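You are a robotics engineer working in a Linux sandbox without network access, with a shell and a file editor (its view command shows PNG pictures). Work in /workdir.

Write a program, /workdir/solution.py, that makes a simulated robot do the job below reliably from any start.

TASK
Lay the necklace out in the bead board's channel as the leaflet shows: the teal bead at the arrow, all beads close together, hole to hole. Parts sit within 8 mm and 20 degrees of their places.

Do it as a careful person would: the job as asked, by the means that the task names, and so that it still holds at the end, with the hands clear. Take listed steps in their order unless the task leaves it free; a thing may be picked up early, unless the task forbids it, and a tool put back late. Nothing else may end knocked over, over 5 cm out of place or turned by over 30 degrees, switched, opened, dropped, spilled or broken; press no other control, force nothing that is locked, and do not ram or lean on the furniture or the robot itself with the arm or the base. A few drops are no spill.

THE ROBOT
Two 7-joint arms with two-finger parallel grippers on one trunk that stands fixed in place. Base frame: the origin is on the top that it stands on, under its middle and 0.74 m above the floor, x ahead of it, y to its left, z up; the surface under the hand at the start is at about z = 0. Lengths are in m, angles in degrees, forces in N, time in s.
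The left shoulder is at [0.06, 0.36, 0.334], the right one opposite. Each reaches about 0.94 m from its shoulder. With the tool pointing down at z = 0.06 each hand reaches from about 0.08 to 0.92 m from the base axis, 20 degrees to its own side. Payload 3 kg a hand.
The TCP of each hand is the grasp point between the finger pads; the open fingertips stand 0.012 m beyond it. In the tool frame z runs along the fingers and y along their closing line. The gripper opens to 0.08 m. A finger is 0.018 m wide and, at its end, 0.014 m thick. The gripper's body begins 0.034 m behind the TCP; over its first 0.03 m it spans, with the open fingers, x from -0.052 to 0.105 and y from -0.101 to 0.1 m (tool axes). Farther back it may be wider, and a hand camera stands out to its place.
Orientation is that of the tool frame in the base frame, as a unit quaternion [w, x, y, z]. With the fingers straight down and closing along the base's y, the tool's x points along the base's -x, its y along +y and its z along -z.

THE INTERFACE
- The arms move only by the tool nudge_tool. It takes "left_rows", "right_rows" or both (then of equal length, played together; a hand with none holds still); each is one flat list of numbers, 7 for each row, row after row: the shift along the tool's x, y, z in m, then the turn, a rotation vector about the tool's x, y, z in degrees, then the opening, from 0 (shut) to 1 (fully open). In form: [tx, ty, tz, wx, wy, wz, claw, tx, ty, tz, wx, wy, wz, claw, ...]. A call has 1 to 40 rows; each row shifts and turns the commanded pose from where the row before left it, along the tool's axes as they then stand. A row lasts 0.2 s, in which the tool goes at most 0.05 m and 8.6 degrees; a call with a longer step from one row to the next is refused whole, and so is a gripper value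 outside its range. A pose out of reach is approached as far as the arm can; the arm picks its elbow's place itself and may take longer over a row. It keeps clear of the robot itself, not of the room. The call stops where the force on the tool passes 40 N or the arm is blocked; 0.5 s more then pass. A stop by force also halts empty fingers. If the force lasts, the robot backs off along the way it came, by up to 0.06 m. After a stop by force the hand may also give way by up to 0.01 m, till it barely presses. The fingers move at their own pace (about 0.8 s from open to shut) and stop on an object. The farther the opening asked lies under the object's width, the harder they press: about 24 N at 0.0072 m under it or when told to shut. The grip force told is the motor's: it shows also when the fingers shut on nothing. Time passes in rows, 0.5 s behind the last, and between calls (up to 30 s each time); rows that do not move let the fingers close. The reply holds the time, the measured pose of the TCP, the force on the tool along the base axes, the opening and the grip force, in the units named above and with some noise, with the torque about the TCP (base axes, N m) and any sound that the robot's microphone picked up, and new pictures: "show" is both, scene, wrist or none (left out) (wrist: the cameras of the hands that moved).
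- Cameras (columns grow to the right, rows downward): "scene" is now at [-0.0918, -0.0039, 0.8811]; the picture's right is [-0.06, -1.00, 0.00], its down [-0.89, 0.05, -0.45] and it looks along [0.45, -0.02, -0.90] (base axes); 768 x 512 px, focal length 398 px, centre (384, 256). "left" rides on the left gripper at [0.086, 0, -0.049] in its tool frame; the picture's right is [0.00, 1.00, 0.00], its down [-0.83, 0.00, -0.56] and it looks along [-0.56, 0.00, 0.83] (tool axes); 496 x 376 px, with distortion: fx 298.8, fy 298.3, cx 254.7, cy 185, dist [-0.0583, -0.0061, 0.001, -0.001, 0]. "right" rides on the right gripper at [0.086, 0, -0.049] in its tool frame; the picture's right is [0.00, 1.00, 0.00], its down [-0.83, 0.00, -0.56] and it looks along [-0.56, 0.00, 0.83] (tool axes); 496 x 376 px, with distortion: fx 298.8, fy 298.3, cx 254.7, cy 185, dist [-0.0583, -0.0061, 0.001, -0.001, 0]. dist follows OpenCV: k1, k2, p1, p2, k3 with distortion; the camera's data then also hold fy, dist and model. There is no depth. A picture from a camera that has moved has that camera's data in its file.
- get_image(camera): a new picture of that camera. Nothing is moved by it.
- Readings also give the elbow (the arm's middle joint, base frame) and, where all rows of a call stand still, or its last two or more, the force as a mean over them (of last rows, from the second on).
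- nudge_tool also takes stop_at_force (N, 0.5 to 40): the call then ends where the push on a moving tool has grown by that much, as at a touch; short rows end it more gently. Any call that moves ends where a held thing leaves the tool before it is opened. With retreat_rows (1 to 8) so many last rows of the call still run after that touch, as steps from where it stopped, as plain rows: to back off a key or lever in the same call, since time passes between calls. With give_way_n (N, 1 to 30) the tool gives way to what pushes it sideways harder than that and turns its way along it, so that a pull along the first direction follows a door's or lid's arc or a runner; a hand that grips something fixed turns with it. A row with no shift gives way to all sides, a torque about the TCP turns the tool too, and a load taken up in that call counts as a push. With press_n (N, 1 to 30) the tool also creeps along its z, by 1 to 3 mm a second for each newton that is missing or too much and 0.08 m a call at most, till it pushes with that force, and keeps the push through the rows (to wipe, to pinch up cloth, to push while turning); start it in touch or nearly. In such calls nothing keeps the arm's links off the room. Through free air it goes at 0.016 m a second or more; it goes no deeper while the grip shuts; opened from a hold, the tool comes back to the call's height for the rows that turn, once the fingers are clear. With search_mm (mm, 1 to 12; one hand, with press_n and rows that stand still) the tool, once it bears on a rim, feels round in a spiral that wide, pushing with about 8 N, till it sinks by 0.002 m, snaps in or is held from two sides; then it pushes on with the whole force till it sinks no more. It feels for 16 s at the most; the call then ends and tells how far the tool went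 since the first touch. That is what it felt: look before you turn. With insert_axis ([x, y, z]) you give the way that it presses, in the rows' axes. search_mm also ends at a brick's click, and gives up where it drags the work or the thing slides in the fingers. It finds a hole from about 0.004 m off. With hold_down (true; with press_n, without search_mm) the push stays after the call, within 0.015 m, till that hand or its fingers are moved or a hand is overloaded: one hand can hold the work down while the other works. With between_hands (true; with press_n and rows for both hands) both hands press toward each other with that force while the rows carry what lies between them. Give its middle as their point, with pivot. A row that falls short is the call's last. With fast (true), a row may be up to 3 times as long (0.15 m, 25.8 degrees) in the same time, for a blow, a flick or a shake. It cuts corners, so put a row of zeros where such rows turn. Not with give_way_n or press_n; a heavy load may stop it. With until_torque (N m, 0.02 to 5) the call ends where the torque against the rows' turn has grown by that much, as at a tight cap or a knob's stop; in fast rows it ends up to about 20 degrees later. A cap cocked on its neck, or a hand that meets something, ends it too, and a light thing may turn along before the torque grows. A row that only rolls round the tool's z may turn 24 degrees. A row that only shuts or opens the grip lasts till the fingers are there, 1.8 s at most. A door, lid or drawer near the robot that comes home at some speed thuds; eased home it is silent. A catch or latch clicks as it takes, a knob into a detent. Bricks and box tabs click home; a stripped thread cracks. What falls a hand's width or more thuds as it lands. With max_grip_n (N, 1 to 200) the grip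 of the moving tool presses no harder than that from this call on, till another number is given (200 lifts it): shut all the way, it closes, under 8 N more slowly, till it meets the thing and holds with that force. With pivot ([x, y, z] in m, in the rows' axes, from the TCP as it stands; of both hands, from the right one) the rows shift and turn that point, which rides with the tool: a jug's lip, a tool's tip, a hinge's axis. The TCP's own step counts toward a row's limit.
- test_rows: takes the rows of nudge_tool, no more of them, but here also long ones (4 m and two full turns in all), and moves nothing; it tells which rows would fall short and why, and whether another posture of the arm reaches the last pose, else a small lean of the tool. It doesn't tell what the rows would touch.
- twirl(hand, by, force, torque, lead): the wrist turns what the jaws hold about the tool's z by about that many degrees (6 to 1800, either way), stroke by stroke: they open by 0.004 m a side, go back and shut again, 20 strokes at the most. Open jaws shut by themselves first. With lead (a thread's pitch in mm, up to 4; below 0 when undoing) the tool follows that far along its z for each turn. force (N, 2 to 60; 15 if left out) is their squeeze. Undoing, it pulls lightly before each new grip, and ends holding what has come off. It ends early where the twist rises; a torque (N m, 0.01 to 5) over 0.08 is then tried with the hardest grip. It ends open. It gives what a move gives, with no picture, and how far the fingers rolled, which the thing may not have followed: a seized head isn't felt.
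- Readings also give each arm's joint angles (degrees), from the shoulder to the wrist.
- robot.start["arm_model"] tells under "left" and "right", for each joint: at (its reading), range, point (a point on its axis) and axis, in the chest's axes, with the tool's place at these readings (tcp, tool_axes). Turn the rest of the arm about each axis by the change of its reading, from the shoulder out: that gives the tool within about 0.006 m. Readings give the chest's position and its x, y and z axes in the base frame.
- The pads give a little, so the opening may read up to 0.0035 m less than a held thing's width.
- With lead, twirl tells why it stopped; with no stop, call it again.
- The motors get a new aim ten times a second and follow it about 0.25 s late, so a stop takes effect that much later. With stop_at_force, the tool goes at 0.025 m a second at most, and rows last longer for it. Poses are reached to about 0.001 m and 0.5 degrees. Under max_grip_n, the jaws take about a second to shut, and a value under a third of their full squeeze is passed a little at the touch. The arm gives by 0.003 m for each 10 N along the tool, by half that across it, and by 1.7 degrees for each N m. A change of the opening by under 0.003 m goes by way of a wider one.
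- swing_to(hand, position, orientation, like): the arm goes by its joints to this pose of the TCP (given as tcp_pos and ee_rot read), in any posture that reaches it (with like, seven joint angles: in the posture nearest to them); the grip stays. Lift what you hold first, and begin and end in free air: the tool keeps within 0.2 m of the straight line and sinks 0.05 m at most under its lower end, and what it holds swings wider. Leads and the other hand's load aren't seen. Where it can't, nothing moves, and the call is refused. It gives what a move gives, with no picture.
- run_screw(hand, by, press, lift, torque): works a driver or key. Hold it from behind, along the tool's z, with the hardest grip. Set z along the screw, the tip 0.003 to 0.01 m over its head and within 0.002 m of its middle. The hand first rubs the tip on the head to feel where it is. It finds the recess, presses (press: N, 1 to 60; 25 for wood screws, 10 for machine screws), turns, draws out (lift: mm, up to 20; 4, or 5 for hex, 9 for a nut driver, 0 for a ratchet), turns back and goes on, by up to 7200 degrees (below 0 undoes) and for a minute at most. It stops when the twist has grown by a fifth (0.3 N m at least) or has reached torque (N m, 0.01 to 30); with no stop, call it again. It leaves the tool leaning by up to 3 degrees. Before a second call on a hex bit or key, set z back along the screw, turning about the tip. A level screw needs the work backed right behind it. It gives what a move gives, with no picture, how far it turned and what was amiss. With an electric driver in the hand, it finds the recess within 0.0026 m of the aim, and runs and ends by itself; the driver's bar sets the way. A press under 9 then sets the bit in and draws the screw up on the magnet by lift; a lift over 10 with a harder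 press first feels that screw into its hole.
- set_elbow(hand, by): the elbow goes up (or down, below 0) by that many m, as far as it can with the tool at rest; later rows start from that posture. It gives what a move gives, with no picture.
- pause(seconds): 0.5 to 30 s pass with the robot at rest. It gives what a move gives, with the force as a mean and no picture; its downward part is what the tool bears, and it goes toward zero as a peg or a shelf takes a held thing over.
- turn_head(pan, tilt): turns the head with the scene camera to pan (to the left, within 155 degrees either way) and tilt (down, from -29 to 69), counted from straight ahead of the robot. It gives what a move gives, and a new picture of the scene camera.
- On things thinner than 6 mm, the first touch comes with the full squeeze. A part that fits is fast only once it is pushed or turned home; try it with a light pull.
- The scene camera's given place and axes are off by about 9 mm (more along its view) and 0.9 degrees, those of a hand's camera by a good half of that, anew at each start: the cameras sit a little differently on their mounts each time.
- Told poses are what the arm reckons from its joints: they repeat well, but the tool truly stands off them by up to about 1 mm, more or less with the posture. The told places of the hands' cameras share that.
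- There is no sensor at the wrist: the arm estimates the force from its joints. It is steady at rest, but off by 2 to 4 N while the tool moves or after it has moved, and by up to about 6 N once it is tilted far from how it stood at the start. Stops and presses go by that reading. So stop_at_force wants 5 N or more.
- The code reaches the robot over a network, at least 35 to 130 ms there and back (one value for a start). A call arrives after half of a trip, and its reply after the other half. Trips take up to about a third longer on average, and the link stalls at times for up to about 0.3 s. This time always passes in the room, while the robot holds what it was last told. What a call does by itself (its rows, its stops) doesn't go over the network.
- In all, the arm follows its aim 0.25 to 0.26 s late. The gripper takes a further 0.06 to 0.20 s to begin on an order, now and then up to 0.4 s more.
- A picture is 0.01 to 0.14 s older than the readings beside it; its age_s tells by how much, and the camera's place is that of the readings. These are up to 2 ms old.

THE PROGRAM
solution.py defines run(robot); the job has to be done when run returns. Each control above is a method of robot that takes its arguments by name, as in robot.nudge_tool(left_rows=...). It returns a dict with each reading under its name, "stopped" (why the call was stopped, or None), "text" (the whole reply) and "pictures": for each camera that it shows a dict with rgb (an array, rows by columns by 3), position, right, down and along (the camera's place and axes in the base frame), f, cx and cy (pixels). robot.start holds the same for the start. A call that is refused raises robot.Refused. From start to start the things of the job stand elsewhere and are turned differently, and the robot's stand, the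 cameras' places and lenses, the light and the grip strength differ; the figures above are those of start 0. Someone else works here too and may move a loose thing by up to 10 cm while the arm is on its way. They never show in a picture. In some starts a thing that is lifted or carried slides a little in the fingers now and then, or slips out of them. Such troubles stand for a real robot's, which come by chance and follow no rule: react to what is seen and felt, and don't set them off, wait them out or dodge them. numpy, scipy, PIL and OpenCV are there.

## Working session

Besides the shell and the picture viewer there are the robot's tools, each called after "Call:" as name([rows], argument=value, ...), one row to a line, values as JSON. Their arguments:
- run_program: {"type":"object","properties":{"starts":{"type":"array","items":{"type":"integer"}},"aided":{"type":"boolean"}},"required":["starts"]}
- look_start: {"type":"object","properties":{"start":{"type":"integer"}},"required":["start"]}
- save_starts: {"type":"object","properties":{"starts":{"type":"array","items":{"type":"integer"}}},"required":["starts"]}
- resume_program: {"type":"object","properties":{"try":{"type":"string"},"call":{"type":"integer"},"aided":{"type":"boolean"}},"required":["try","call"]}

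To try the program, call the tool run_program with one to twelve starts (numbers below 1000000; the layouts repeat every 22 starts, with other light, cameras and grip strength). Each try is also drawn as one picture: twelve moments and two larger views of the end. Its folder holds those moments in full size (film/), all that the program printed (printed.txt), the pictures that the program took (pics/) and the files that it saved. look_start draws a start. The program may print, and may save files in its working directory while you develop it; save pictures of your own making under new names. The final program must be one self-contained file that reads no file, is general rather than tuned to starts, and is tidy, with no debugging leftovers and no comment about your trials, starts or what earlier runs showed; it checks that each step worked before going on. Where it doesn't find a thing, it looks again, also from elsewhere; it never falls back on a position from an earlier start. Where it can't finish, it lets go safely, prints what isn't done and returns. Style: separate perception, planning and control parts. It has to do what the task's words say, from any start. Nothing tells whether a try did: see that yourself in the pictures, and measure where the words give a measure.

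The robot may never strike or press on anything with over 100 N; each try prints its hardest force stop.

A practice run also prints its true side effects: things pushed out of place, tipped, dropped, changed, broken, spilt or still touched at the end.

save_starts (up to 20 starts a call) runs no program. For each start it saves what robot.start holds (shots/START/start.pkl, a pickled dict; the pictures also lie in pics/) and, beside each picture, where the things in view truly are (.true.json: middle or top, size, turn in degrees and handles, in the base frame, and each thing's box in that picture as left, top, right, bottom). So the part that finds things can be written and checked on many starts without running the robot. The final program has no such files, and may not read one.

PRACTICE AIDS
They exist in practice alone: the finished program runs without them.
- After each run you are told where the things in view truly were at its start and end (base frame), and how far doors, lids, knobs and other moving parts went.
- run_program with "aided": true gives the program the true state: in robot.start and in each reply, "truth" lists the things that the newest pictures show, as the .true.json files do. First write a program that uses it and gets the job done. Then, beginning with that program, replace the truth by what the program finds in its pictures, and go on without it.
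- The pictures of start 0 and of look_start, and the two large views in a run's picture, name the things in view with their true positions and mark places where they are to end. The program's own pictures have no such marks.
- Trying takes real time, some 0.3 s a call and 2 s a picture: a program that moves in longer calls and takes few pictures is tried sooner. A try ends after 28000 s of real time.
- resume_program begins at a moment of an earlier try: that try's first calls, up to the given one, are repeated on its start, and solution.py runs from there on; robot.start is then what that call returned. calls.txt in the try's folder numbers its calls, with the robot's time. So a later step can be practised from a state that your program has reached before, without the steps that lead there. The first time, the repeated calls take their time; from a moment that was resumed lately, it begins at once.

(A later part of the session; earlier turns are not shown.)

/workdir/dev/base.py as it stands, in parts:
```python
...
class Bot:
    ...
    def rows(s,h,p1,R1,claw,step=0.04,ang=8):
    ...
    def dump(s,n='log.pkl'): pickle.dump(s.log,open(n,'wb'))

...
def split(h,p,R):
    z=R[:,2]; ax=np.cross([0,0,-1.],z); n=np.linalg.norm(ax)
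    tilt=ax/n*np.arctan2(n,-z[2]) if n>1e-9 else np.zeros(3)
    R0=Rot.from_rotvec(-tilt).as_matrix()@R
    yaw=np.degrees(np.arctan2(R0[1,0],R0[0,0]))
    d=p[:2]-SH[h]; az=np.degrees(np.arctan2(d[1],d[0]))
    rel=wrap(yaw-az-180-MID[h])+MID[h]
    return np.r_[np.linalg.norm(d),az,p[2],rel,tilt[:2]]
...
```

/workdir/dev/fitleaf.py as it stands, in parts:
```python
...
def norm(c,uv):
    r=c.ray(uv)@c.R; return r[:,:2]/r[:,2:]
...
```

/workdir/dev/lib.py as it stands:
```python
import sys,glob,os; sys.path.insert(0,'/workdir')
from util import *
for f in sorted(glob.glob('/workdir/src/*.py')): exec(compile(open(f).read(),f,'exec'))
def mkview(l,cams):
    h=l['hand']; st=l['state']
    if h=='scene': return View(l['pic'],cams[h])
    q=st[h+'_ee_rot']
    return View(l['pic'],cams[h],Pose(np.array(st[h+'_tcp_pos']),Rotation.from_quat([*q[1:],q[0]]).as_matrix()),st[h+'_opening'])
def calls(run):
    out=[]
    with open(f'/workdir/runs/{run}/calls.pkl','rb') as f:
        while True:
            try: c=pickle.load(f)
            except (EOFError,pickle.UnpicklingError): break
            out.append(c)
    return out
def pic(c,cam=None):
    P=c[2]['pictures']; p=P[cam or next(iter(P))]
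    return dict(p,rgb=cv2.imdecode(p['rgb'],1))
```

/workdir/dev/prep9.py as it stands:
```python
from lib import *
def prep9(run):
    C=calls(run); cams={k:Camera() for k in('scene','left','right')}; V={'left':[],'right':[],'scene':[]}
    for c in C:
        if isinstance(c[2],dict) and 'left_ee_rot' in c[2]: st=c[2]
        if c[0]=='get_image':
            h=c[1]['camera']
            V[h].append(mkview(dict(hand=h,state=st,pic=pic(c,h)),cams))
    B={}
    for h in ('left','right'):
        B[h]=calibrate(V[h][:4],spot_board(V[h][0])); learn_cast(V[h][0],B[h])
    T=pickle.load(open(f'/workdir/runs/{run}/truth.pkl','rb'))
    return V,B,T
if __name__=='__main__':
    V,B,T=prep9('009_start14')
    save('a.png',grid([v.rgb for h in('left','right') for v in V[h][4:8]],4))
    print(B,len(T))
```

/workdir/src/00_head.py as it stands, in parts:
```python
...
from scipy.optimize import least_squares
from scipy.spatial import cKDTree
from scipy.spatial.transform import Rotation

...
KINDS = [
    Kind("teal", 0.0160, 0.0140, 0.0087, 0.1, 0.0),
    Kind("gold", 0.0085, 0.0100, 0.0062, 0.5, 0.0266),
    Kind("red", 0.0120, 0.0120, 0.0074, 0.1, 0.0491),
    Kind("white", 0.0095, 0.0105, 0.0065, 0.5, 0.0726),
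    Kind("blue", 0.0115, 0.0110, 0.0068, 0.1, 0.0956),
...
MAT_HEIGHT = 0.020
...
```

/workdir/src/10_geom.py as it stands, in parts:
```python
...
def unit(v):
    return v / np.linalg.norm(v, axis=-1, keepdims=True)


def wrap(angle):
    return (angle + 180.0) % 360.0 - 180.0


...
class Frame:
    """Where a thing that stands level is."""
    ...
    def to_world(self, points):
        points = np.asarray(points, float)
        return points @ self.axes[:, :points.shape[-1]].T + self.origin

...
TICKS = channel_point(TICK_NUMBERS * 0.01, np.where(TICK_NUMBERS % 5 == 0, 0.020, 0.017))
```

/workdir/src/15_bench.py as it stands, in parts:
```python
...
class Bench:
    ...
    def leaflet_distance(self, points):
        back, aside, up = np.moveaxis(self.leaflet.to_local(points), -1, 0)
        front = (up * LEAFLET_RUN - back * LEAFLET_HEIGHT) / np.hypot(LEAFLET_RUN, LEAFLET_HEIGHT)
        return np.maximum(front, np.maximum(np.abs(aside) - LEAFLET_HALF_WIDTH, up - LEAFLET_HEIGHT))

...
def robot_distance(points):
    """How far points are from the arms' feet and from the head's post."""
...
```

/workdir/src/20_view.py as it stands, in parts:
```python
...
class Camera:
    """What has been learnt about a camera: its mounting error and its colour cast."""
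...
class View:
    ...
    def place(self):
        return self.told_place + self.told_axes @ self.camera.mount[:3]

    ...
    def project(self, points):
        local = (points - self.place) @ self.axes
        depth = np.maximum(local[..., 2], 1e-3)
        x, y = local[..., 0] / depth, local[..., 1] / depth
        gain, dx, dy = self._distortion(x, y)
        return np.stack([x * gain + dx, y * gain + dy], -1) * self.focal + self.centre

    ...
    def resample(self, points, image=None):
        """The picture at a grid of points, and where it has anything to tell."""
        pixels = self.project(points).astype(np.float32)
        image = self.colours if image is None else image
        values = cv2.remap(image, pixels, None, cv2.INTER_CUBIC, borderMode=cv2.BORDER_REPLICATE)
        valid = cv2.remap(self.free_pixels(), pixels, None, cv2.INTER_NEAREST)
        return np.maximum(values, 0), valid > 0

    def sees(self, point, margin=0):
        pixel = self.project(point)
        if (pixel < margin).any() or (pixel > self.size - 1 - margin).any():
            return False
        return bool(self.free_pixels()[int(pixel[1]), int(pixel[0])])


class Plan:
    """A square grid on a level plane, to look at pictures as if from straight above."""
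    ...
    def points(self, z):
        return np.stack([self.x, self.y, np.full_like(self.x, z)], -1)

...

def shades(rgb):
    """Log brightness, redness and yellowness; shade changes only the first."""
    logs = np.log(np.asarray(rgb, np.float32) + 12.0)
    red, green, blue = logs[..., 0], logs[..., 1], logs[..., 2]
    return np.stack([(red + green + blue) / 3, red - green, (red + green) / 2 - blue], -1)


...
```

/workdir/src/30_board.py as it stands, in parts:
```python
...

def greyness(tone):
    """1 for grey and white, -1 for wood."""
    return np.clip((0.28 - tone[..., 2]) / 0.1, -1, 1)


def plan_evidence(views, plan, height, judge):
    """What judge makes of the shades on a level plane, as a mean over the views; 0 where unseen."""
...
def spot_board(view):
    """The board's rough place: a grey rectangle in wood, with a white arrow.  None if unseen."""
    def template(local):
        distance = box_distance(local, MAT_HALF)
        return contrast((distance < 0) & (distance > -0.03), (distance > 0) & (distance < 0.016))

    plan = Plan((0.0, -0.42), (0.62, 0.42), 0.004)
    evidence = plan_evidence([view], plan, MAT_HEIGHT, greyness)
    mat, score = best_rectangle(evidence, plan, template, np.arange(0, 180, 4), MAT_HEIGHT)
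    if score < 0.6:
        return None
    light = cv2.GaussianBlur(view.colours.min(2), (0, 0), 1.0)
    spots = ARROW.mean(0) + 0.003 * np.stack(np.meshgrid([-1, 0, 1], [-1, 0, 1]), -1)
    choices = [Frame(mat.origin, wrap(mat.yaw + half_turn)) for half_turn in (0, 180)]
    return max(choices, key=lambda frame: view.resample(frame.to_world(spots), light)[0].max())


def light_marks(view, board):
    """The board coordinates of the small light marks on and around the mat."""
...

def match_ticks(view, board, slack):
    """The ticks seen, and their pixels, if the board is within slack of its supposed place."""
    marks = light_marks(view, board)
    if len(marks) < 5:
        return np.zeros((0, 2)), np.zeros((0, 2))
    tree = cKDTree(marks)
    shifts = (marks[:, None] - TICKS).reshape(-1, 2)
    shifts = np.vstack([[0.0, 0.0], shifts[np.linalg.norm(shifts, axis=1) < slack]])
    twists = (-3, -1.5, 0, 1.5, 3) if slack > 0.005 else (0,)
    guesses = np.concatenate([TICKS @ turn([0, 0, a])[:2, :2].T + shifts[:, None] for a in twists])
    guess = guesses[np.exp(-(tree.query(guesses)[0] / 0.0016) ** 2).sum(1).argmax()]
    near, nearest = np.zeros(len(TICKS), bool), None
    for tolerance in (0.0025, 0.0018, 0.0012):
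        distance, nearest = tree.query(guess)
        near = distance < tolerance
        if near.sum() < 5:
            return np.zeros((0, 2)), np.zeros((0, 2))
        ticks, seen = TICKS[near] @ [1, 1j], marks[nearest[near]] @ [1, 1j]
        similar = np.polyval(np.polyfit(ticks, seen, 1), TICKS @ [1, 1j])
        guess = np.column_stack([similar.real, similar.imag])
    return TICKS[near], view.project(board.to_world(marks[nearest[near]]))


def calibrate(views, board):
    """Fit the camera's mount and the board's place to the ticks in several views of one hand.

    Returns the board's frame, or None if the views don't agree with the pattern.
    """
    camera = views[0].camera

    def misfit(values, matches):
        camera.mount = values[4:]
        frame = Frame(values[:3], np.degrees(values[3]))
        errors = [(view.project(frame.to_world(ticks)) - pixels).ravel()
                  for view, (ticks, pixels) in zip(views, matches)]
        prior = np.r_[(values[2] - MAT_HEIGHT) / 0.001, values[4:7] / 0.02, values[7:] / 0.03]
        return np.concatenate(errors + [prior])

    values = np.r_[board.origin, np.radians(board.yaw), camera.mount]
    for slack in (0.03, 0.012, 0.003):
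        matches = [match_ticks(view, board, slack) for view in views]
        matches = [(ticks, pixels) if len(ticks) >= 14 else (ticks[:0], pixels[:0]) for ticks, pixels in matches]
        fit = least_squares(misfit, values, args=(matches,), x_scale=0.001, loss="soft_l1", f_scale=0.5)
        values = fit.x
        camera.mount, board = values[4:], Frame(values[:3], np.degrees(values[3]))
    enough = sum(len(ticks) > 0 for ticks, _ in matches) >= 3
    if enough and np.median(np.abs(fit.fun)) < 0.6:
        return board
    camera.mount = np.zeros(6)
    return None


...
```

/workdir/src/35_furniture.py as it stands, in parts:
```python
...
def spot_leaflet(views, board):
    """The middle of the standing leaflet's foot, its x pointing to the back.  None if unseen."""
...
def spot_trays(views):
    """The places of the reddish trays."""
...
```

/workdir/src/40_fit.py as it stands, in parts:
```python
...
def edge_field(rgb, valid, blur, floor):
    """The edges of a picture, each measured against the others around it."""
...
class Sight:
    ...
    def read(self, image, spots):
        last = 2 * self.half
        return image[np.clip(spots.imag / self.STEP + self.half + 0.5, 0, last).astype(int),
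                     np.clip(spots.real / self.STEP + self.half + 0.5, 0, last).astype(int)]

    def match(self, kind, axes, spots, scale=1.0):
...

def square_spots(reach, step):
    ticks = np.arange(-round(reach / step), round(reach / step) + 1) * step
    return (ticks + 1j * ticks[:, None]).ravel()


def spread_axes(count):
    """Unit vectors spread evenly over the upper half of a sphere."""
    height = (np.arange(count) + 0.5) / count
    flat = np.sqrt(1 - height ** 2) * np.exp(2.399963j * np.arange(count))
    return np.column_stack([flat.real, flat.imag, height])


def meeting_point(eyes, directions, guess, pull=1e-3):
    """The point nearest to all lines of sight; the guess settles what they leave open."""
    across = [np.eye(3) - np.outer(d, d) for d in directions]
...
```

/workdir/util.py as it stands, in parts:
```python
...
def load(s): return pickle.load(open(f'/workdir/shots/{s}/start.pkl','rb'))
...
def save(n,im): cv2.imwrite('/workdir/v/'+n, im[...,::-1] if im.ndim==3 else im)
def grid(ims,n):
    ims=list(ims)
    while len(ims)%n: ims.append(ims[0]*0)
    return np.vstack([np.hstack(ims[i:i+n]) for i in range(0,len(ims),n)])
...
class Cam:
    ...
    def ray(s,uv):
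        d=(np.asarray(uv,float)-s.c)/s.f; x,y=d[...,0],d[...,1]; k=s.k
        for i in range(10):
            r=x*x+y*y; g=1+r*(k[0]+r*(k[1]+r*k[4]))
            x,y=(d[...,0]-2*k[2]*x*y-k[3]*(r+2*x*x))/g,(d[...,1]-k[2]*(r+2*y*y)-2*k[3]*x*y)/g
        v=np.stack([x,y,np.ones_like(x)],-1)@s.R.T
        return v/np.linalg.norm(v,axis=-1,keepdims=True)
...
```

```bash
cd /workdir; python - <<'EOF'
import re
p='src/30_board.py'; s=open(p).read()
s=s.replace('''def greyness(tone):
    """1 for grey and white, -1 for wood."""
    return np.clip((0.28 - tone[..., 2]) / 0.1, -1, 1)
''','''def greyness(tone, wood=0.42):
    """1 for grey and white, -1 for wood of this yellowness."""
    return np.clip((wood - 0.15 - tone[..., 2]) / 0.1, -1, 1)
''')
s=s.replace('''    evidence = plan_evidence([view], plan, MAT_HEIGHT, greyness)
    mat,''','''    rgb, valid = view.resample(plan.points(MAT_HEIGHT))
    wood = np.percentile(shades(rgb[valid])[:, 2], 65) if valid.any() else 0.0
    evidence = plan_evidence([view], plan, MAT_HEIGHT, lambda tone: greyness(tone, wood - 0.04))
    mat,''')
open(p,'w').write(s)
EOF
cat > src/45_spot.py <<'EOF'


# =============================================================================
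# Perception: all beads, from above
# =============================================================================

Blob = namedtuple("Blob", "view ray roundness radius tone spread")


def round_blobs(view, bench):
    """The round things of a bead's size in a view from above.

    The view is redrawn stereographically, where every ball is a circle.
    """
    step = 1 / view.focal[0]
    ticks = np.arange(-1.0, 1.0, step)
    flat = ticks + 1j * ticks[:, None]
    rays = unit(np.stack([flat.real, flat.imag, np.abs(flat) ** 2 / 4 - 1], -1))
    rgb, valid = view.resample(view.place + rays)
    edges = edge_field(rgb, valid, 1.1, 0.02)
    tone = shades(rgb)
    tone[..., 0] -= np.median(tone[valid][:, 0])
    scale = (1 - np.abs(flat) ** 2 / 4) / (view.place[2] - 0.015) / step
    offsets = square_spots(24, 1).reshape(49, 49)
    scores = []
    for radius in np.geomspace(0.0075, 0.016, 7) * scale.max():
        ring = np.exp(-((np.abs(offsets) - radius) / (0.12 * radius)) ** 2)
        ring = (ring / ring.sum() * np.exp(2j * np.angle(offsets))).astype(np.complex64)
        scores.append(cv2.filter2D(edges.real, -1, ring.real) + cv2.filter2D(edges.imag, -1, ring.imag))
    score = np.max(scores, axis=0)
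    around = np.exp(2j * np.pi * np.arange(32) / 32)[:, None]
    blobs = []
    for row, column in np.argwhere((score > 0.12) & (score == cv2.dilate(score, np.ones((9, 9)))) & valid & (np.abs(flat) < 0.92)):
        def read(image, spots):
            spots = spots * scale[row, column]
            return image[np.round(row + spots.imag).astype(int), np.round(column + spots.real).astype(int)]
        radii = np.geomspace(0.007, 0.019, 22)
        found = (read(edges, around * radii) * around.conj() ** 2).real
        bands = np.lib.stride_tricks.sliding_window_view(found, 6, axis=1).max(2).mean(0)
        radius = radii[bands.argmax() + 2]
        disc = square_spots(0.7 * radius, 0.14 * radius)
        inside = read(tone, disc[np.abs(disc) <= 0.7 * radius])
        blobs.append(Blob(view, rays[row, column], bands.max(), radius, np.median(inside, axis=0), inside.std(0)))
    return blobs
EOF
cd dev; cat > mk_survey.py <<'EOF'
from prep9 import *
import time
D={}
for r in sorted(glob.glob('/workdir/runs/01[34]_*')+glob.glob('/workdir/runs/009_*')):
    run=r.split('/')[-1]
    if run=='014_start36': continue
    V,B,T=prep9(run); views=V['left'][4:8]+V['right'][4:8]
    b=B['left']; bench=Bench(b,spot_leaflet(views,b),spot_trays(views))
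    print(run,(B['left'].origin-B['right'].origin).round(4)*1000,round(B['left'].yaw-B['right'].yaw,2),bench.leaflet.origin.round(3),bench.leaflet.yaw,len(bench.trays))
    D[int(run.split('start')[1])]=(views,bench,T)
pickle.dump(D,open('survey.pkl','wb'))
EOF
time python mk_survey.py
```

```text
009_start0 [ 0.1 -0.7  1. ] 0.64 [ 0.444 -0.088  0.   ] 3.5 2
009_start14 [-0.5  0.5 -0.4] 0.1 [0.484 0.    0.   ] -0.5 2
009_start9 [ 0.3  1.3 -0.3] -0.07 [ 0.508 -0.092  0.   ] -6.5 2
013_start22 [-0.1 -1.  -1.2] 0.22 [ 0.444 -0.088  0.   ] 4.0 2
013_start23 [ 0.1 -0.3  0.2] -0.25 [ 0.48  -0.028  0.   ] 3.5 2
013_start24 [ 1.1  0.8 -3.4] 0.99 [ 0.496 -0.088  0.   ] -10.5 2
013_start25 [ 0.5 -0.1 -0.2] -0.23 [ 0.508 -0.112  0.   ] -2.5 2
013_start26 [-0.2 -0.7 -0.5] -0.28 [0.464 0.008 0.   ] 4.0 2
013_start27 [0.  1.  0.3] 0.33 [0.504 0.044 0.   ] 0.5 2
013_start28 [-0.4 -0.3 -1.1] -0.32 [ 0.508 -0.02   0.   ] -1.5 2
013_start29 [ 0.4  0.1 -0.8] 0.21 [0.516 0.02  0.   ] -6.0 2
013_start30 [ 0.3 -0.7  0.4] -0.25 [ 0.492 -0.072  0.   ] -3.0 2
013_start31 [-0.   1.   0.4] -0.37 [ 0.504 -0.092  0.   ] -6.5 2
013_start32 [-0.2 -0.4 -1.2] -0.01 [ 0.46  -0.128  0.   ] 2.0 2
014_start33 [0.2 0.3 1.1] -0.52 [0.5 0.  0. ] -5.5 2
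014_start34 [-0.2  0.2 -0.8] 1.26 [ 0.492 -0.012  0.   ] -3.0 2
014_start35 [-0.8 -0.2 -0.3] 0.43 [0.516 0.132 0.   ] 1.0 2
014_start37 [0.2 0.5 0.1] 0.18 [0.52  0.084 0.   ] -0.5 2
014_start38 [ 0.4  0.4 -0.5] -0.07 [0.524 0.068 0.   ] -2.0 2
014_start39 [-0.7 -0.  -0.5] 0.25 [0.516 0.14  0.   ] -3.5 2
014_start40 [ 0.2 -0.  -2. ] -0.01 [ 0.504 -0.06   0.   ] -7.5 2
014_start41 [-0.5  0.1 -0.7] -0.67 [0.492 0.072 0.   ] 0.0 2
014_start42 [0.6 0.6 0.8] -0.32 [ 0.492 -0.076  0.   ] 7.5 2
014_start43 [-0.3  0.1 -0.5] -1.01 [ 0.468 -0.124  0.   ] 1.5 2
real	1m53.775s
user	1m49.760s
sys	0m6.246s
```

```bash
cd /workdir/dev; cat > e_cal.py <<'EOF'
from lib import *
def calviews(run):
    C=calls(run); cams={k:Camera() for k in('scene','left','right')}; V={'left':[],'right':[],'scene':[]}
    for c in C:
        if isinstance(c[2],dict) and 'left_ee_rot' in c[2]: st=c[2]
        if c[0]=='get_image':
            h=c[1]['camera']; V[h].append(mkview(dict(hand=h,state=st,pic=pic(c,h)),cams))
    return V,[x for x in C[0][2]['truth'] if x['name']=='bead board'][0]
if __name__=='__main__':
  np.set_printoptions(precision=1,suppress=True)
  for run in ('013_start24','014_start40','014_start34','014_start36','014_start43','013_start22'):
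    V,t=calviews(run)
    for h in('left','right'):
        b=calibrate(V[h][:4],spot_board(V[h][0])); m=V[h][0].camera.mount; o=[]
        for v in V[h][:4]:
            tk,px=match_ticks(v,b,.003); e=v.project(b.to_world(tk))-px; o.append('%d:%.2f'%(len(tk),np.sqrt((e**2).mean())))
        print(run,h[0],(b.origin-[*t['centre'][:2],.02])*1000,'%.1f'%wrap(b.yaw-t['yaw']),m[:3]*1000,np.degrees(m[3:]),*o)
EOF
python e_cal.py
```

```text
013_start24 l [ 1.5  0.1 -1.8] 1.4 [-3.8 -2.6  1.1] [-0.1  0.7 -0.9] 42:0.24 42:0.23 42:0.24 40:0.22
013_start24 r [ 0.4 -0.8  1.6] 0.4 [-3.1  4.8 -3.5] [ 0.5  0.3 -0.4] 42:0.18 42:0.22 42:0.20 41:0.18
014_start40 l [ 0.8  0.7 -0.1] -0.8 [-2.4  4.1 -1.9] [0.7 0.3 0.9] 42:0.17 42:0.19 42:0.22 42:0.20
014_start40 r [0.6 0.7 1.9] -0.7 [ 1.4 -0.4  1.4] [-0.1 -0.5  0.3] 42:0.18 42:0.16 42:0.21 42:0.23
014_start34 l [ 0.7  0.1 -0.2] 1.5 [-0.5  3.2  7.7] [-0.4  0.1 -1.6] 42:0.23 42:0.16 42:0.21 42:0.20
014_start34 r [ 0.9 -0.1  0.6] 0.3 [ 1.5 -3.3  7.3] [-0.3  0.1 -0.4] 42:0.15 42:0.16 42:0.22 42:0.17
014_start36 l [-0.3  0.5 -0.3] -0.6 [-0.2 -6.2  1.3] [ 0.5 -0.2  0.7] 42:0.18 42:0.21 42:0.20 42:0.19Traceback (most recent call last):
  File "/workdir/dev/e_cal.py", line 16, in <module>
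    tk,px=match_ticks(v,b,.003); e=v.project(b.to_world(tk))-px; o.append('%d:%.2f'%(len(tk),np.sqrt((e**2).mean())))
          ~~~~~~~~~~~^^^^^^^^^^
  File "/workdir/src/30_board.py", line 60, in match_ticks
    marks = light_marks(view, board)
  File "/workdir/src/30_board.py", line 42, in light_marks
    grey, valid = view.resample(board.to_world(plan.points(0.0)), view.colours.min(2))
                                ^^^^^^^^^^^^^^
AttributeError: 'NoneType' object has no attribute 'to_world'
```

```bash
cd /workdir; python - <<'EOF'
p='src/30_board.py'; s=open(p).read()
old=s[s.index("    def misfit(values, matches):"):s.index("    enough = sum(")]
new='''    def apply(values):
        camera.mount = values[3:]
        return Frame(np.append(values[:2], MAT_HEIGHT), np.degrees(values[2]))

    def misfit(values, matches):
        frame = apply(values)
        errors = [(view.project(frame.to_world(ticks)) - pixels).ravel()
                  for view, (ticks, pixels) in zip(views, matches)]
        return np.concatenate(errors + [values[3:6] / 0.02, values[6:] / 0.03])

    values = np.r_[board.origin[:2], np.radians(board.yaw), camera.mount]
    for slack in (0.03, 0.012, 0.003):
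        matches = [match_ticks(view, board, slack) for view in views]
        matches = [(ticks, pixels) if len(ticks) >= 14 else (ticks[:0], pixels[:0]) for ticks, pixels in matches]
        fit = least_squares(misfit, values, args=(matches,), x_scale=0.001, loss="soft_l1", f_scale=0.5)
        values = fit.x
        board = apply(values)
'''
s=s.replace(old,new); open(p,'w').write(s)
EOF
cd dev; cat > e_cal2.py <<'EOF'
from e_cal import *
V,t=calviews('014_start36'); V=V['right']; b=spot_board(V[0]); print(b,t)
for v in V[:4]:
    tk,px=match_ticks(v,b,.03); print(len(light_marks(v,b)),len(tk),np.round((v.project(b.to_world(tk))-px).mean(0),1))
EOF
python e_cal2.py
```

```text
Frame(origin=array([ 0.272, -0.008,  0.02 ]), yaw=-90.0) {'name': 'bead board', 'centre': [0.268, -0.012, 0.01], 'size': [0.244, 0.215, 0.021], 'yaw': -93.0, 'tilt': 0, 'foot_top_z': [0.0, 0.021]}
51 9 [-1.7  3.5]
57 8 [14.5  2.8]
49 8 [-7.9 -5.8]
52 6 [  5.9 -16.8]
```

```bash
cd /workdir/dev; cat >> e_cal2.py <<'EOF'
ims=[]
for v in V[:2]:
    plan=Plan((-.14,-.14),(.14,.14),.0005); im=v.resample(b.to_world(plan.points(0.)))[0].clip(0,255).astype(np.uint8).copy()
    for m in light_marks(v,b): cv2.circle(im,tuple(np.int32((m+.14)/.0005)),2,(255,0,0),-1)
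    for m in TICKS: cv2.circle(im,tuple(np.int32((m+.14)/.0005)),2,(0,255,0),-1)
    ims.append(im)
v=V[0]; plan = Plan((0.0, -0.42), (0.62, 0.42), 0.004);rgb, valid = v.resample(plan.points(MAT_HEIGHT)); wood = np.percentile(shades(rgb[valid])[:, 2], 65)
ev=plan_evidence([v], plan, MAT_HEIGHT, lambda tone: greyness(tone, wood - 0.04))
ims.append(cv2.resize(np.uint8(127+127*ev)[...,None].repeat(3,2),ims[0].shape[:2],interpolation=0))
save('a.png',grid(ims,3))
EOF
python e_cal2.py
```

```text
Frame(origin=array([ 0.272, -0.008,  0.02 ]), yaw=-90.0) {'name': 'bead board', 'centre': [0.268, -0.012, 0.01], 'size': [0.244, 0.215, 0.021], 'yaw': -93.0, 'tilt': 0, 'foot_top_z': [0.0, 0.021]}
51 9 [-1.7  3.5]
57 8 [14.5  2.8]
49 8 [-7.9 -5.8]
52 6 [  5.9 -16.8]
```

View /workdir/v/a.png

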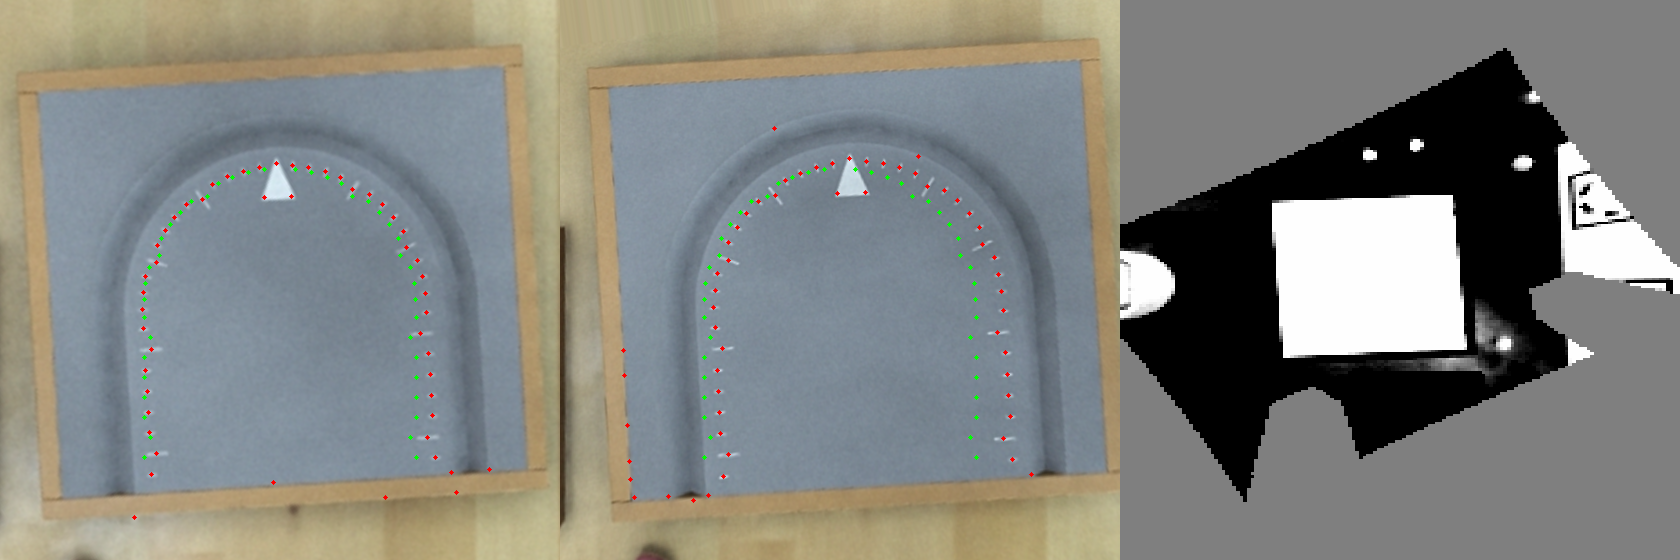

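```bash
cd /workdir; python - <<'EOF'
p='src/30_board.py'; s=open(p).read()
old=s[s.index("def match_ticks"):s.index("def calibrate")]
new='''def match_ticks(view, board, slack):
    """The ticks seen, and their pixels, if the board is within slack of its supposed place."""
    marks, pattern = light_marks(view, board), TICKS @ [1, 1j]
    nothing = np.zeros((0, 2)), np.zeros((0, 2))
    if len(marks) < 5:
        return nothing
    spots, step = marks @ [1, 1j], 0.001
    likeness = np.exp(-(np.abs(square_spots(0.2, step)[:, None] - spots).min(1) / 0.0016) ** 2).reshape(401, 401)
    best, guess = 0.0, pattern
    for stretch in np.exp(square_spots(2.5 * slack, 0.018)):
        shifts = np.append((spots[:, None] - pattern * stretch).ravel(), 0)
        guesses = pattern * stretch + shifts[np.abs(shifts) < slack, None]
        scores = read_spots(likeness, guesses / step).sum(1)
        if scores.max() > best:
            best, guess = scores.max(), guesses[scores.argmax()]
    for tolerance in (0.0025, 0.0018, 0.0012):
        nearest = np.abs(guess[:, None] - spots).argmin(1)
        near = np.abs(guess - spots[nearest]) < tolerance
        if near.sum() < 5:
            return nothing
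        guess = np.polyval(np.polyfit(pattern[near], spots[nearest[near]], 1), pattern)
    return TICKS[near], view.project(board.to_world(marks[nearest[near]]))


'''
s=s.replace(old,new); open(p,'w').write(s)
p='src/40_fit.py'; s=open(p).read()
old=s[s.index("def square_spots"):s.index("def spread_axes")]
s=s.replace(old,'')
s=s.replace('''        last = 2 * self.half
        return image[np.clip(spots.imag / self.STEP + self.half + 0.5, 0, last).astype(int),
                     np.clip(spots.real / self.STEP + self.half + 0.5, 0, last).astype(int)]
''','''        return read_spots(image, spots / self.STEP)
''')
open(p,'w').write(s)
p='src/20_view.py'; s=open(p).read()
s=s.replace('''def shades(rgb):''','''def square_spots(reach, step):
    """A square grid of points, as complex numbers."""
    ticks = np.arange(-round(reach / step), round(reach / step) + 1) * step
    return (ticks + 1j * ticks[:, None]).ravel()


def read_spots(image, spots):
    """A square image's values at complex points, counted in pixels from its middle."""
    last = len(image) - 1
    return image[np.clip(spots.imag + (last + 1) / 2, 0, last).astype(int),
                 np.clip(spots.real + (last + 1) / 2, 0, last).astype(int)]


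def shades(rgb):''')
open(p,'w').write(s)
p='src/00_head.py'; s=open(p).read()
s=s.replace("from scipy.spatial import cKDTree\n",""); open(p,'w').write(s)
p='src/30_board.py'; s=open(p).read()
s=s.replace('''    likeness = np.exp(-(np.abs(square_spots(0.2, step)[:, None] - spots).min(1) / 0.0016) ** 2).reshape(401, 401)
''','''    blank = np.ones((601, 601), np.uint8)
    blank[tuple(np.round(marks[:, ::-1] / step + 300).astype(int).T)] = 0
    likeness = np.exp(-(cv2.distanceTransform(blank, cv2.DIST_L2, 5) * step / 0.0016) ** 2)
''').replace("spots, step = marks @ [1, 1j], 0.001","spots, step = marks @ [1, 1j], 0.0005")
open(p,'w').write(s)
EOF
cd dev; sed -i "s/for run in ('013_start24'.*/for run in [r.split('\/')[-1] for r in sorted(glob.glob('\/workdir\/runs\/01[34]_*'))]:/" e_cal.py; time python e_cal.py
```

```text
013_start22 l [-0.4 -1.4  0. ] 0.6 [-0.6  2.6 -4.7] [ 0.5  0.1 -0.5] 42:0.14 42:0.20 42:0.17 41:0.18
013_start22 r [-0.3 -0.4  0. ] 0.4 [ 1.4  3.2 -3. ] [-0.3 -0.  -0.2] 41:0.20 42:0.23 42:0.26 40:0.20
013_start23 l [-0.8 -1.1  0. ] -0.7 [5.9 2.4 3.7] [-0.1  0.1  0.4] 42:0.16 42:0.17 41:0.19 42:0.21
013_start23 r [-0.9 -0.9  0. ] -0.5 [ 2.5 -1.4 -2.2] [-0.6 -0.1  0.3] 42:0.15 42:0.23 42:0.18 42:0.15
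013_start24 l [ 1.6 -0.   0. ] 1.2 [-3.9 -0.7 -0.6] [ 0.2  0.8 -0.8] 42:0.23 42:0.26 42:0.33 40:0.28
013_start24 r [ 0.3 -0.8  0. ] 0.2 [-3.2  2.9 -2. ] [ 0.2  0.3 -0.2] 42:0.17 42:0.26 42:0.28 41:0.22
013_start25 l [ 1.  -0.9  0. ] -0.3 [-0.7 -0.4  4.6] [ 0.2  0.4 -0.6] 42:0.15 42:0.20 42:0.13 37:0.16
013_start25 r [ 0.5 -0.8  0. ] -0.1 [-0.2 -2.3  7.2] [-0.1  0.1 -0.3] 42:0.14 42:0.16 42:0.15 42:0.18
013_start26 l [-1.   1.1  0. ] 0.5 [ 1.6  1.8 -5.9] [-0.3  0.4 -0.3] 42:0.16 42:0.24 42:0.24 41:0.21
013_start26 r [-0.8  1.8  0. ] 0.7 [ 1.8 -3.4  3.8] [-0.4  0.  -0.3] 42:0.17 42:0.22 42:0.21 42:0.17
013_start27 l [0.8 1.  0. ] 0.3 [ 3.8  1.1 -3. ] [-0.6 -0.  -0.3] 42:0.18 42:0.21 42:0.21 42:0.17
013_start27 r [ 0.8 -0.   0. ] -0.1 [-1.8  1.  -9.9] [-0.7 -0.  -0.4] 41:0.21 42:0.21 42:0.20 42:0.18
013_start28 l [-0.5  0.7  0. ] -0.1 [2.7 2.6 3. ] [-0.5 -0.3  0.2] 42:0.15 42:0.17 42:0.16 40:0.19
013_start28 r [-0.1  1.   0. ] 0.3 [ 0.8 -2.6 -4.1] [ 0.2  0.1 -0.6] 42:0.12 42:0.19 42:0.19 42:0.18
013_start29 l [-1.4 -1.4  0. ] 0.1 [ 1.2 -2.9 -5. ] [ 0.2  0.3 -0.5] 42:0.13 42:0.13 42:0.19 42:0.12
013_start29 r [-1.8 -1.5  0. ] -0.2 [ 4.1 -1.1 -0.9] [ 0.2  0.1 -0.7] 42:0.10 42:0.17 42:0.18 42:0.21
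013_start30 l [-0.5 -1.3  0. ] -0.4 [ 1.7 -0.  -6.9] [-0.1 -0.   0.2] 42:0.17 42:0.18 42:0.17 42:0.16
013_start30 r [-0.8 -0.6  0. ] -0.1 [ 1.1  3.5 -0.9] [ 0.4  0.3 -0.7] 42:0.19 42:0.12 42:0.21 40:0.18
013_start31 l [ 1.  -0.6  0. ] 0.6 [-1.3  2.   8.8] [-0.1  0.3 -0.1] 42:0.19 42:0.19 42:0.22 39:0.34
013_start31 r [ 1.1 -1.6  0. ] 1.0 [-2.1  2.4 -8.9] [-0.2  0.1 -0.6] 42:0.15 42:0.18 42:0.19 41:0.18
013_start32 l [-0.9 -0.9  0. ] -0.1 [-2.8  3.4 -3.8] [0.1 0.  0.1] 42:0.13 42:0.24 42:0.19 42:0.20
013_start32 r [-0.7 -0.4  0. ] -0.1 [ 0.6 -0.6 -4.2] [0.1 0.2 0. ] 42:0.14 42:0.18 42:0.19 42:0.20
014_start33 l [ 0.2 -0.4  0. ] -0.4 [ 2.   0.9 10.1] [-0.5  0.   0.9] 42:0.15 42:0.18 42:0.20 42:0.22
014_start33 r [ 0.1 -0.7  0. ] 0.2 [-0.3 -4.  -7.3] [-0.1  0.2  0.6] 42:0.16 42:0.20 42:0.17 42:0.18
014_start34 l [0.7 0.1 0. ] 1.5 [-0.5  3.5  7.5] [-0.4  0.2 -1.6] 42:0.22 42:0.17 42:0.21 42:0.20
014_start34 r [ 0.9 -0.1  0. ] 0.2 [ 1.4 -3.8  7.9] [-0.4  0.2 -0.3] 42:0.15 42:0.16 42:0.23 42:0.18
014_start35 l [-1.6 -0.2  0. ] 0.4 [ -2.9   3.  -10.2] [-0.   0.7 -0.2] 42:0.18 42:0.23 42:0.18 42:0.28
014_start35 r [-0.8 -0.   0. ] 0.0 [-0.2 -7.8  0.4] [-0.2  0.3 -0. ] 42:0.20 42:0.19 42:0.24 42:0.23
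014_start36 l [-0.3  0.5  0. ] -0.6 [-0.2 -5.9  0.9] [ 0.5 -0.2  0.7] 42:0.18 42:0.21 42:0.20 42:0.20
014_start36 r [-0.2  0.4  0. ] -0.1 [ 3.7 -4.  13.1] [ 0.1 -0.1 -0.3] 42:0.12 42:0.21 42:0.22 42:0.20
014_start37 l [-0.3  1.3  0. ] -0.4 [3.4 1.  2.6] [ 0.3  0.1 -0.1] 42:0.15 42:0.18 42:0.18 42:0.21
014_start37 r [-0.5  0.8  0. ] -0.6 [ 2.8 -2.3  0.3] [-0.2  0.1  0.3] 42:0.14 42:0.22 42:0.19 42:0.19
014_start38 l [ 1.7 -0.2  0. ] 0.0 [-0.4 -1.2 -3.4] [ 0.2 -0.3  0.1] 42:0.14 42:0.14 42:0.19 42:0.17
014_start38 r [ 1.3 -0.6  0. ] 0.1 [-1.   3.8  8.6] [0.2 0.1 0.2] 42:0.17 42:0.18 42:0.23 42:0.17
014_start39 l [-1.1 -0.2  0. ] -0.7 [ 0.7  3.2 -2.9] [0.1 0.1 0.3] 42:0.18 42:0.17 42:0.21 42:0.18
014_start39 r [-0.4 -0.2  0. ] -0.9 [-1.2 -2.2  0.6] [-0.5 -0.2  0.6] 42:0.17 42:0.21 42:0.18 40:0.18
014_start40 l [0.8 0.7 0. ] -0.8 [-2.4  4.2 -2. ] [0.7 0.3 0.9] 42:0.17 42:0.19 42:0.22 42:0.21
014_start40 r [0.5 0.7 0. ] -0.9 [ 1.2 -2.4  3.2] [-0.4 -0.5  0.4] 42:0.18 42:0.24 42:0.31 42:0.26
014_start41 l [-0.8 -1.   0. ] -0.1 [ 1.2  2.5 -0.5] [0.5 0.3 0.2] 42:0.14 42:0.18 42:0.17 40:0.24
014_start41 r [-0.3 -1.1  0. ] 0.5 [ 4.5  3.2 -4.9] [-0.4  0.1 -0.6] 42:0.18 42:0.21 42:0.24 40:0.19
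014_start42 l [0.8 1.1 0. ] -0.5 [ 0.3 -1.   1.6] [-0.3  0.3  0.1] 42:0.17 42:0.22 42:0.23 41:0.19
014_start42 r [0.3 0.4 0. ] -0.2 [-1.8  3.3 -5.3] [-0.3  0.1 -0.1] 42:0.13 42:0.17 42:0.23 42:0.20
014_start43 l [-1.2  0.6  0. ] -0.9 [-1.8  2.4 -4.3] [-0.6 -0.3  0.5] 42:0.19 42:0.22 42:0.22 41:0.21
014_start43 r [-0.9  0.5  0. ] 0.0 [-2.3 -0.1  6.6] [-0.4  0.5 -0.2] 42:0.23 42:0.20 42:0.28 42:0.22
real	0m53.490s
user	0m51.281s
sys	0m3.982s
```

```bash
cd /workdir/dev; time python mk_survey.py >/dev/null; cat > e_blob.py <<'EOF'
from lib import *
import time
D=pickle.load(open('survey.pkl','rb')); rows=[]; miss=[]
t0=time.time()
for s,(views,bench,T) in D.items():
    T=[t for t in T if 'board' not in t['name']]
    for vi,v in enumerate(views):
        B=round_blobs(v,bench); hit=set()
        for b in B:
            p=v.place+b.ray*(0.015-v.place[2])/b.ray[2]
            line=p+np.linspace(0.0,1,30)[:,None]*(v.place-p)
            if abs(p[1])>0.58 or p[0]>0.6 or p[0]<-0.1 or bench.leaflet_distance(line).min()<-0.004 or robot_distance(line).min()<0: continue
            d=[np.linalg.norm(np.cross(t['centre']-v.place,b.ray)) for t in T]; i=int(np.argmin(d))
            name=[k.name for k in KINDS if k.name in T[i]['name']][0] if d[i]<0.006 else '?'
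            if d[i]<0.006: hit.add(i)
            px=v.project(p); crop=cv2.getRectSubPix(v.rgb,(40,40),tuple(map(float,px)))
            rows.append(dict(s=s,vi=vi,name=name,d=d[i],p=p,round=b.roundness,radius=b.radius,tone=b.tone,spread=b.spread,crop=crop))
        for i,t in enumerate(T):
            c=np.array(t['centre']); line=c+np.linspace(0.0,1,30)[:,None]*(v.place-c)
            if i not in hit and v.sees(c,12) and robot_distance(line).min()>0.01 and bench.leaflet_distance(line).min()>0.01:
                miss.append(cv2.getRectSubPix(v.rgb,(40,40),tuple(map(float,v.project(c)))))
print((time.time()-t0)/len(D)/8,len(rows),len(miss))
pickle.dump(rows,open('blobs.pkl','wb'))
np.set_printoptions(precision=2,suppress=True)
for n in [k.name for k in KINDS]+['?']:
    R=[r for r in rows if r['name']==n]
    if R: print(n,len(R),'round',np.percentile([r['round'] for r in R],[0,5,50,95]),'rad',np.percentile([r['radius']*1000 for r in R],[2,50,98]),'tone',np.median([r['tone'] for r in R],0),np.std([r['tone'] for r in R],0),'spread',np.median([r['spread'] for r in R],0))
U=sorted([r for r in rows if r['name']=='?'],key=lambda r:-r['round'])
print([round(U[i]['round'],2) for i in range(0,600,40)])
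save('a.png',grid([r['crop'] for r in U[:600]]+[U[0]['crop']*0]*40+miss[:120],40))
EOF
python e_blob.py
```

```text
0.48530323058366776 35812 19
teal 76 round [0.32 0.35 0.65 0.67] rad [11.82 14.98 16.47] tone [-0.25 -0.82 -0.38] [0.09 0.05 0.03] spread [0.14 0.15 0.08]
gold 211 round [0.24 0.44 0.55 0.61] rad [ 7.7   7.7  10.74] tone [0.03 0.14 0.62] [0.17 0.04 0.08] spread [0.19 0.04 0.12]
red 136 round [0.3  0.43 0.67 0.71] rad [10.24 12.39 12.99] tone [-0.55  0.94  0.56] [0.09 0.07 0.05] spread [0.2  0.16 0.11]
white 187 round [0.31 0.44 0.68 0.72] rad [ 8.07 10.24 11.26] tone [0.32 0.04 0.11] [0.07 0.01 0.02] spread [0.07 0.01 0.02]
blue 180 round [0.25 0.41 0.66 0.69] rad [ 9.31 11.26 12.39] tone [-0.55 -0.18 -0.72] [0.11 0.03 0.05] spread [0.2  0.06 0.12]
orange 171 round [0.28 0.38 0.63 0.7 ] rad [ 8.07  9.76 11.26] tone [-0.32  0.48  1.23] [0.11 0.03 0.13] spread [0.17 0.05 0.23]
green 137 round [0.28 0.36 0.67 0.69] rad [ 8.47  9.76 10.74] tone [-0.43 -0.55  0.26] [0.09 0.03 0.03] spread [0.14 0.07 0.05]
purple 138 round [0.27 0.4  0.66 0.69] rad [8.07 8.88 9.76] tone [-0.45  0.51 -0.4 ] [0.1  0.05 0.04] spread [0.16 0.09 0.07]
black 61 round [0.36 0.51 0.6  0.69] rad [7.7  8.47 9.76] tone [-0.93  0.05  0.04] [0.12 0.01 0.01] spread [0.27 0.03 0.04]
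pink 4 round [0.32 0.34 0.54 0.64] rad [7.74 8.67 9.29] tone [0.   0.46 0.1 ] [0.08 0.02 0.01] spread [0.13 0.05 0.03]
? 34511 round [0.13 0.15 0.21 0.32] rad [ 7.7   9.31 16.47] tone [-0.06  0.16  0.4 ] [0.26 0.13 0.19] spread [0.02 0.01 0.01]
[np.float64(0.71), np.float64(0.65), np.float64(0.64), np.float64(0.62), np.float64(0.61), np.float64(0.59), np.float64(0.57), np.float64(0.53), np.float64(0.44), np.float64(0.42), np.float64(0.41), np.float64(0.4), np.float64(0.39), np.float64(0.38), np.float64(0.38)]
real	1m57.574s
user	1m53.388s
sys	0m6.432s
```

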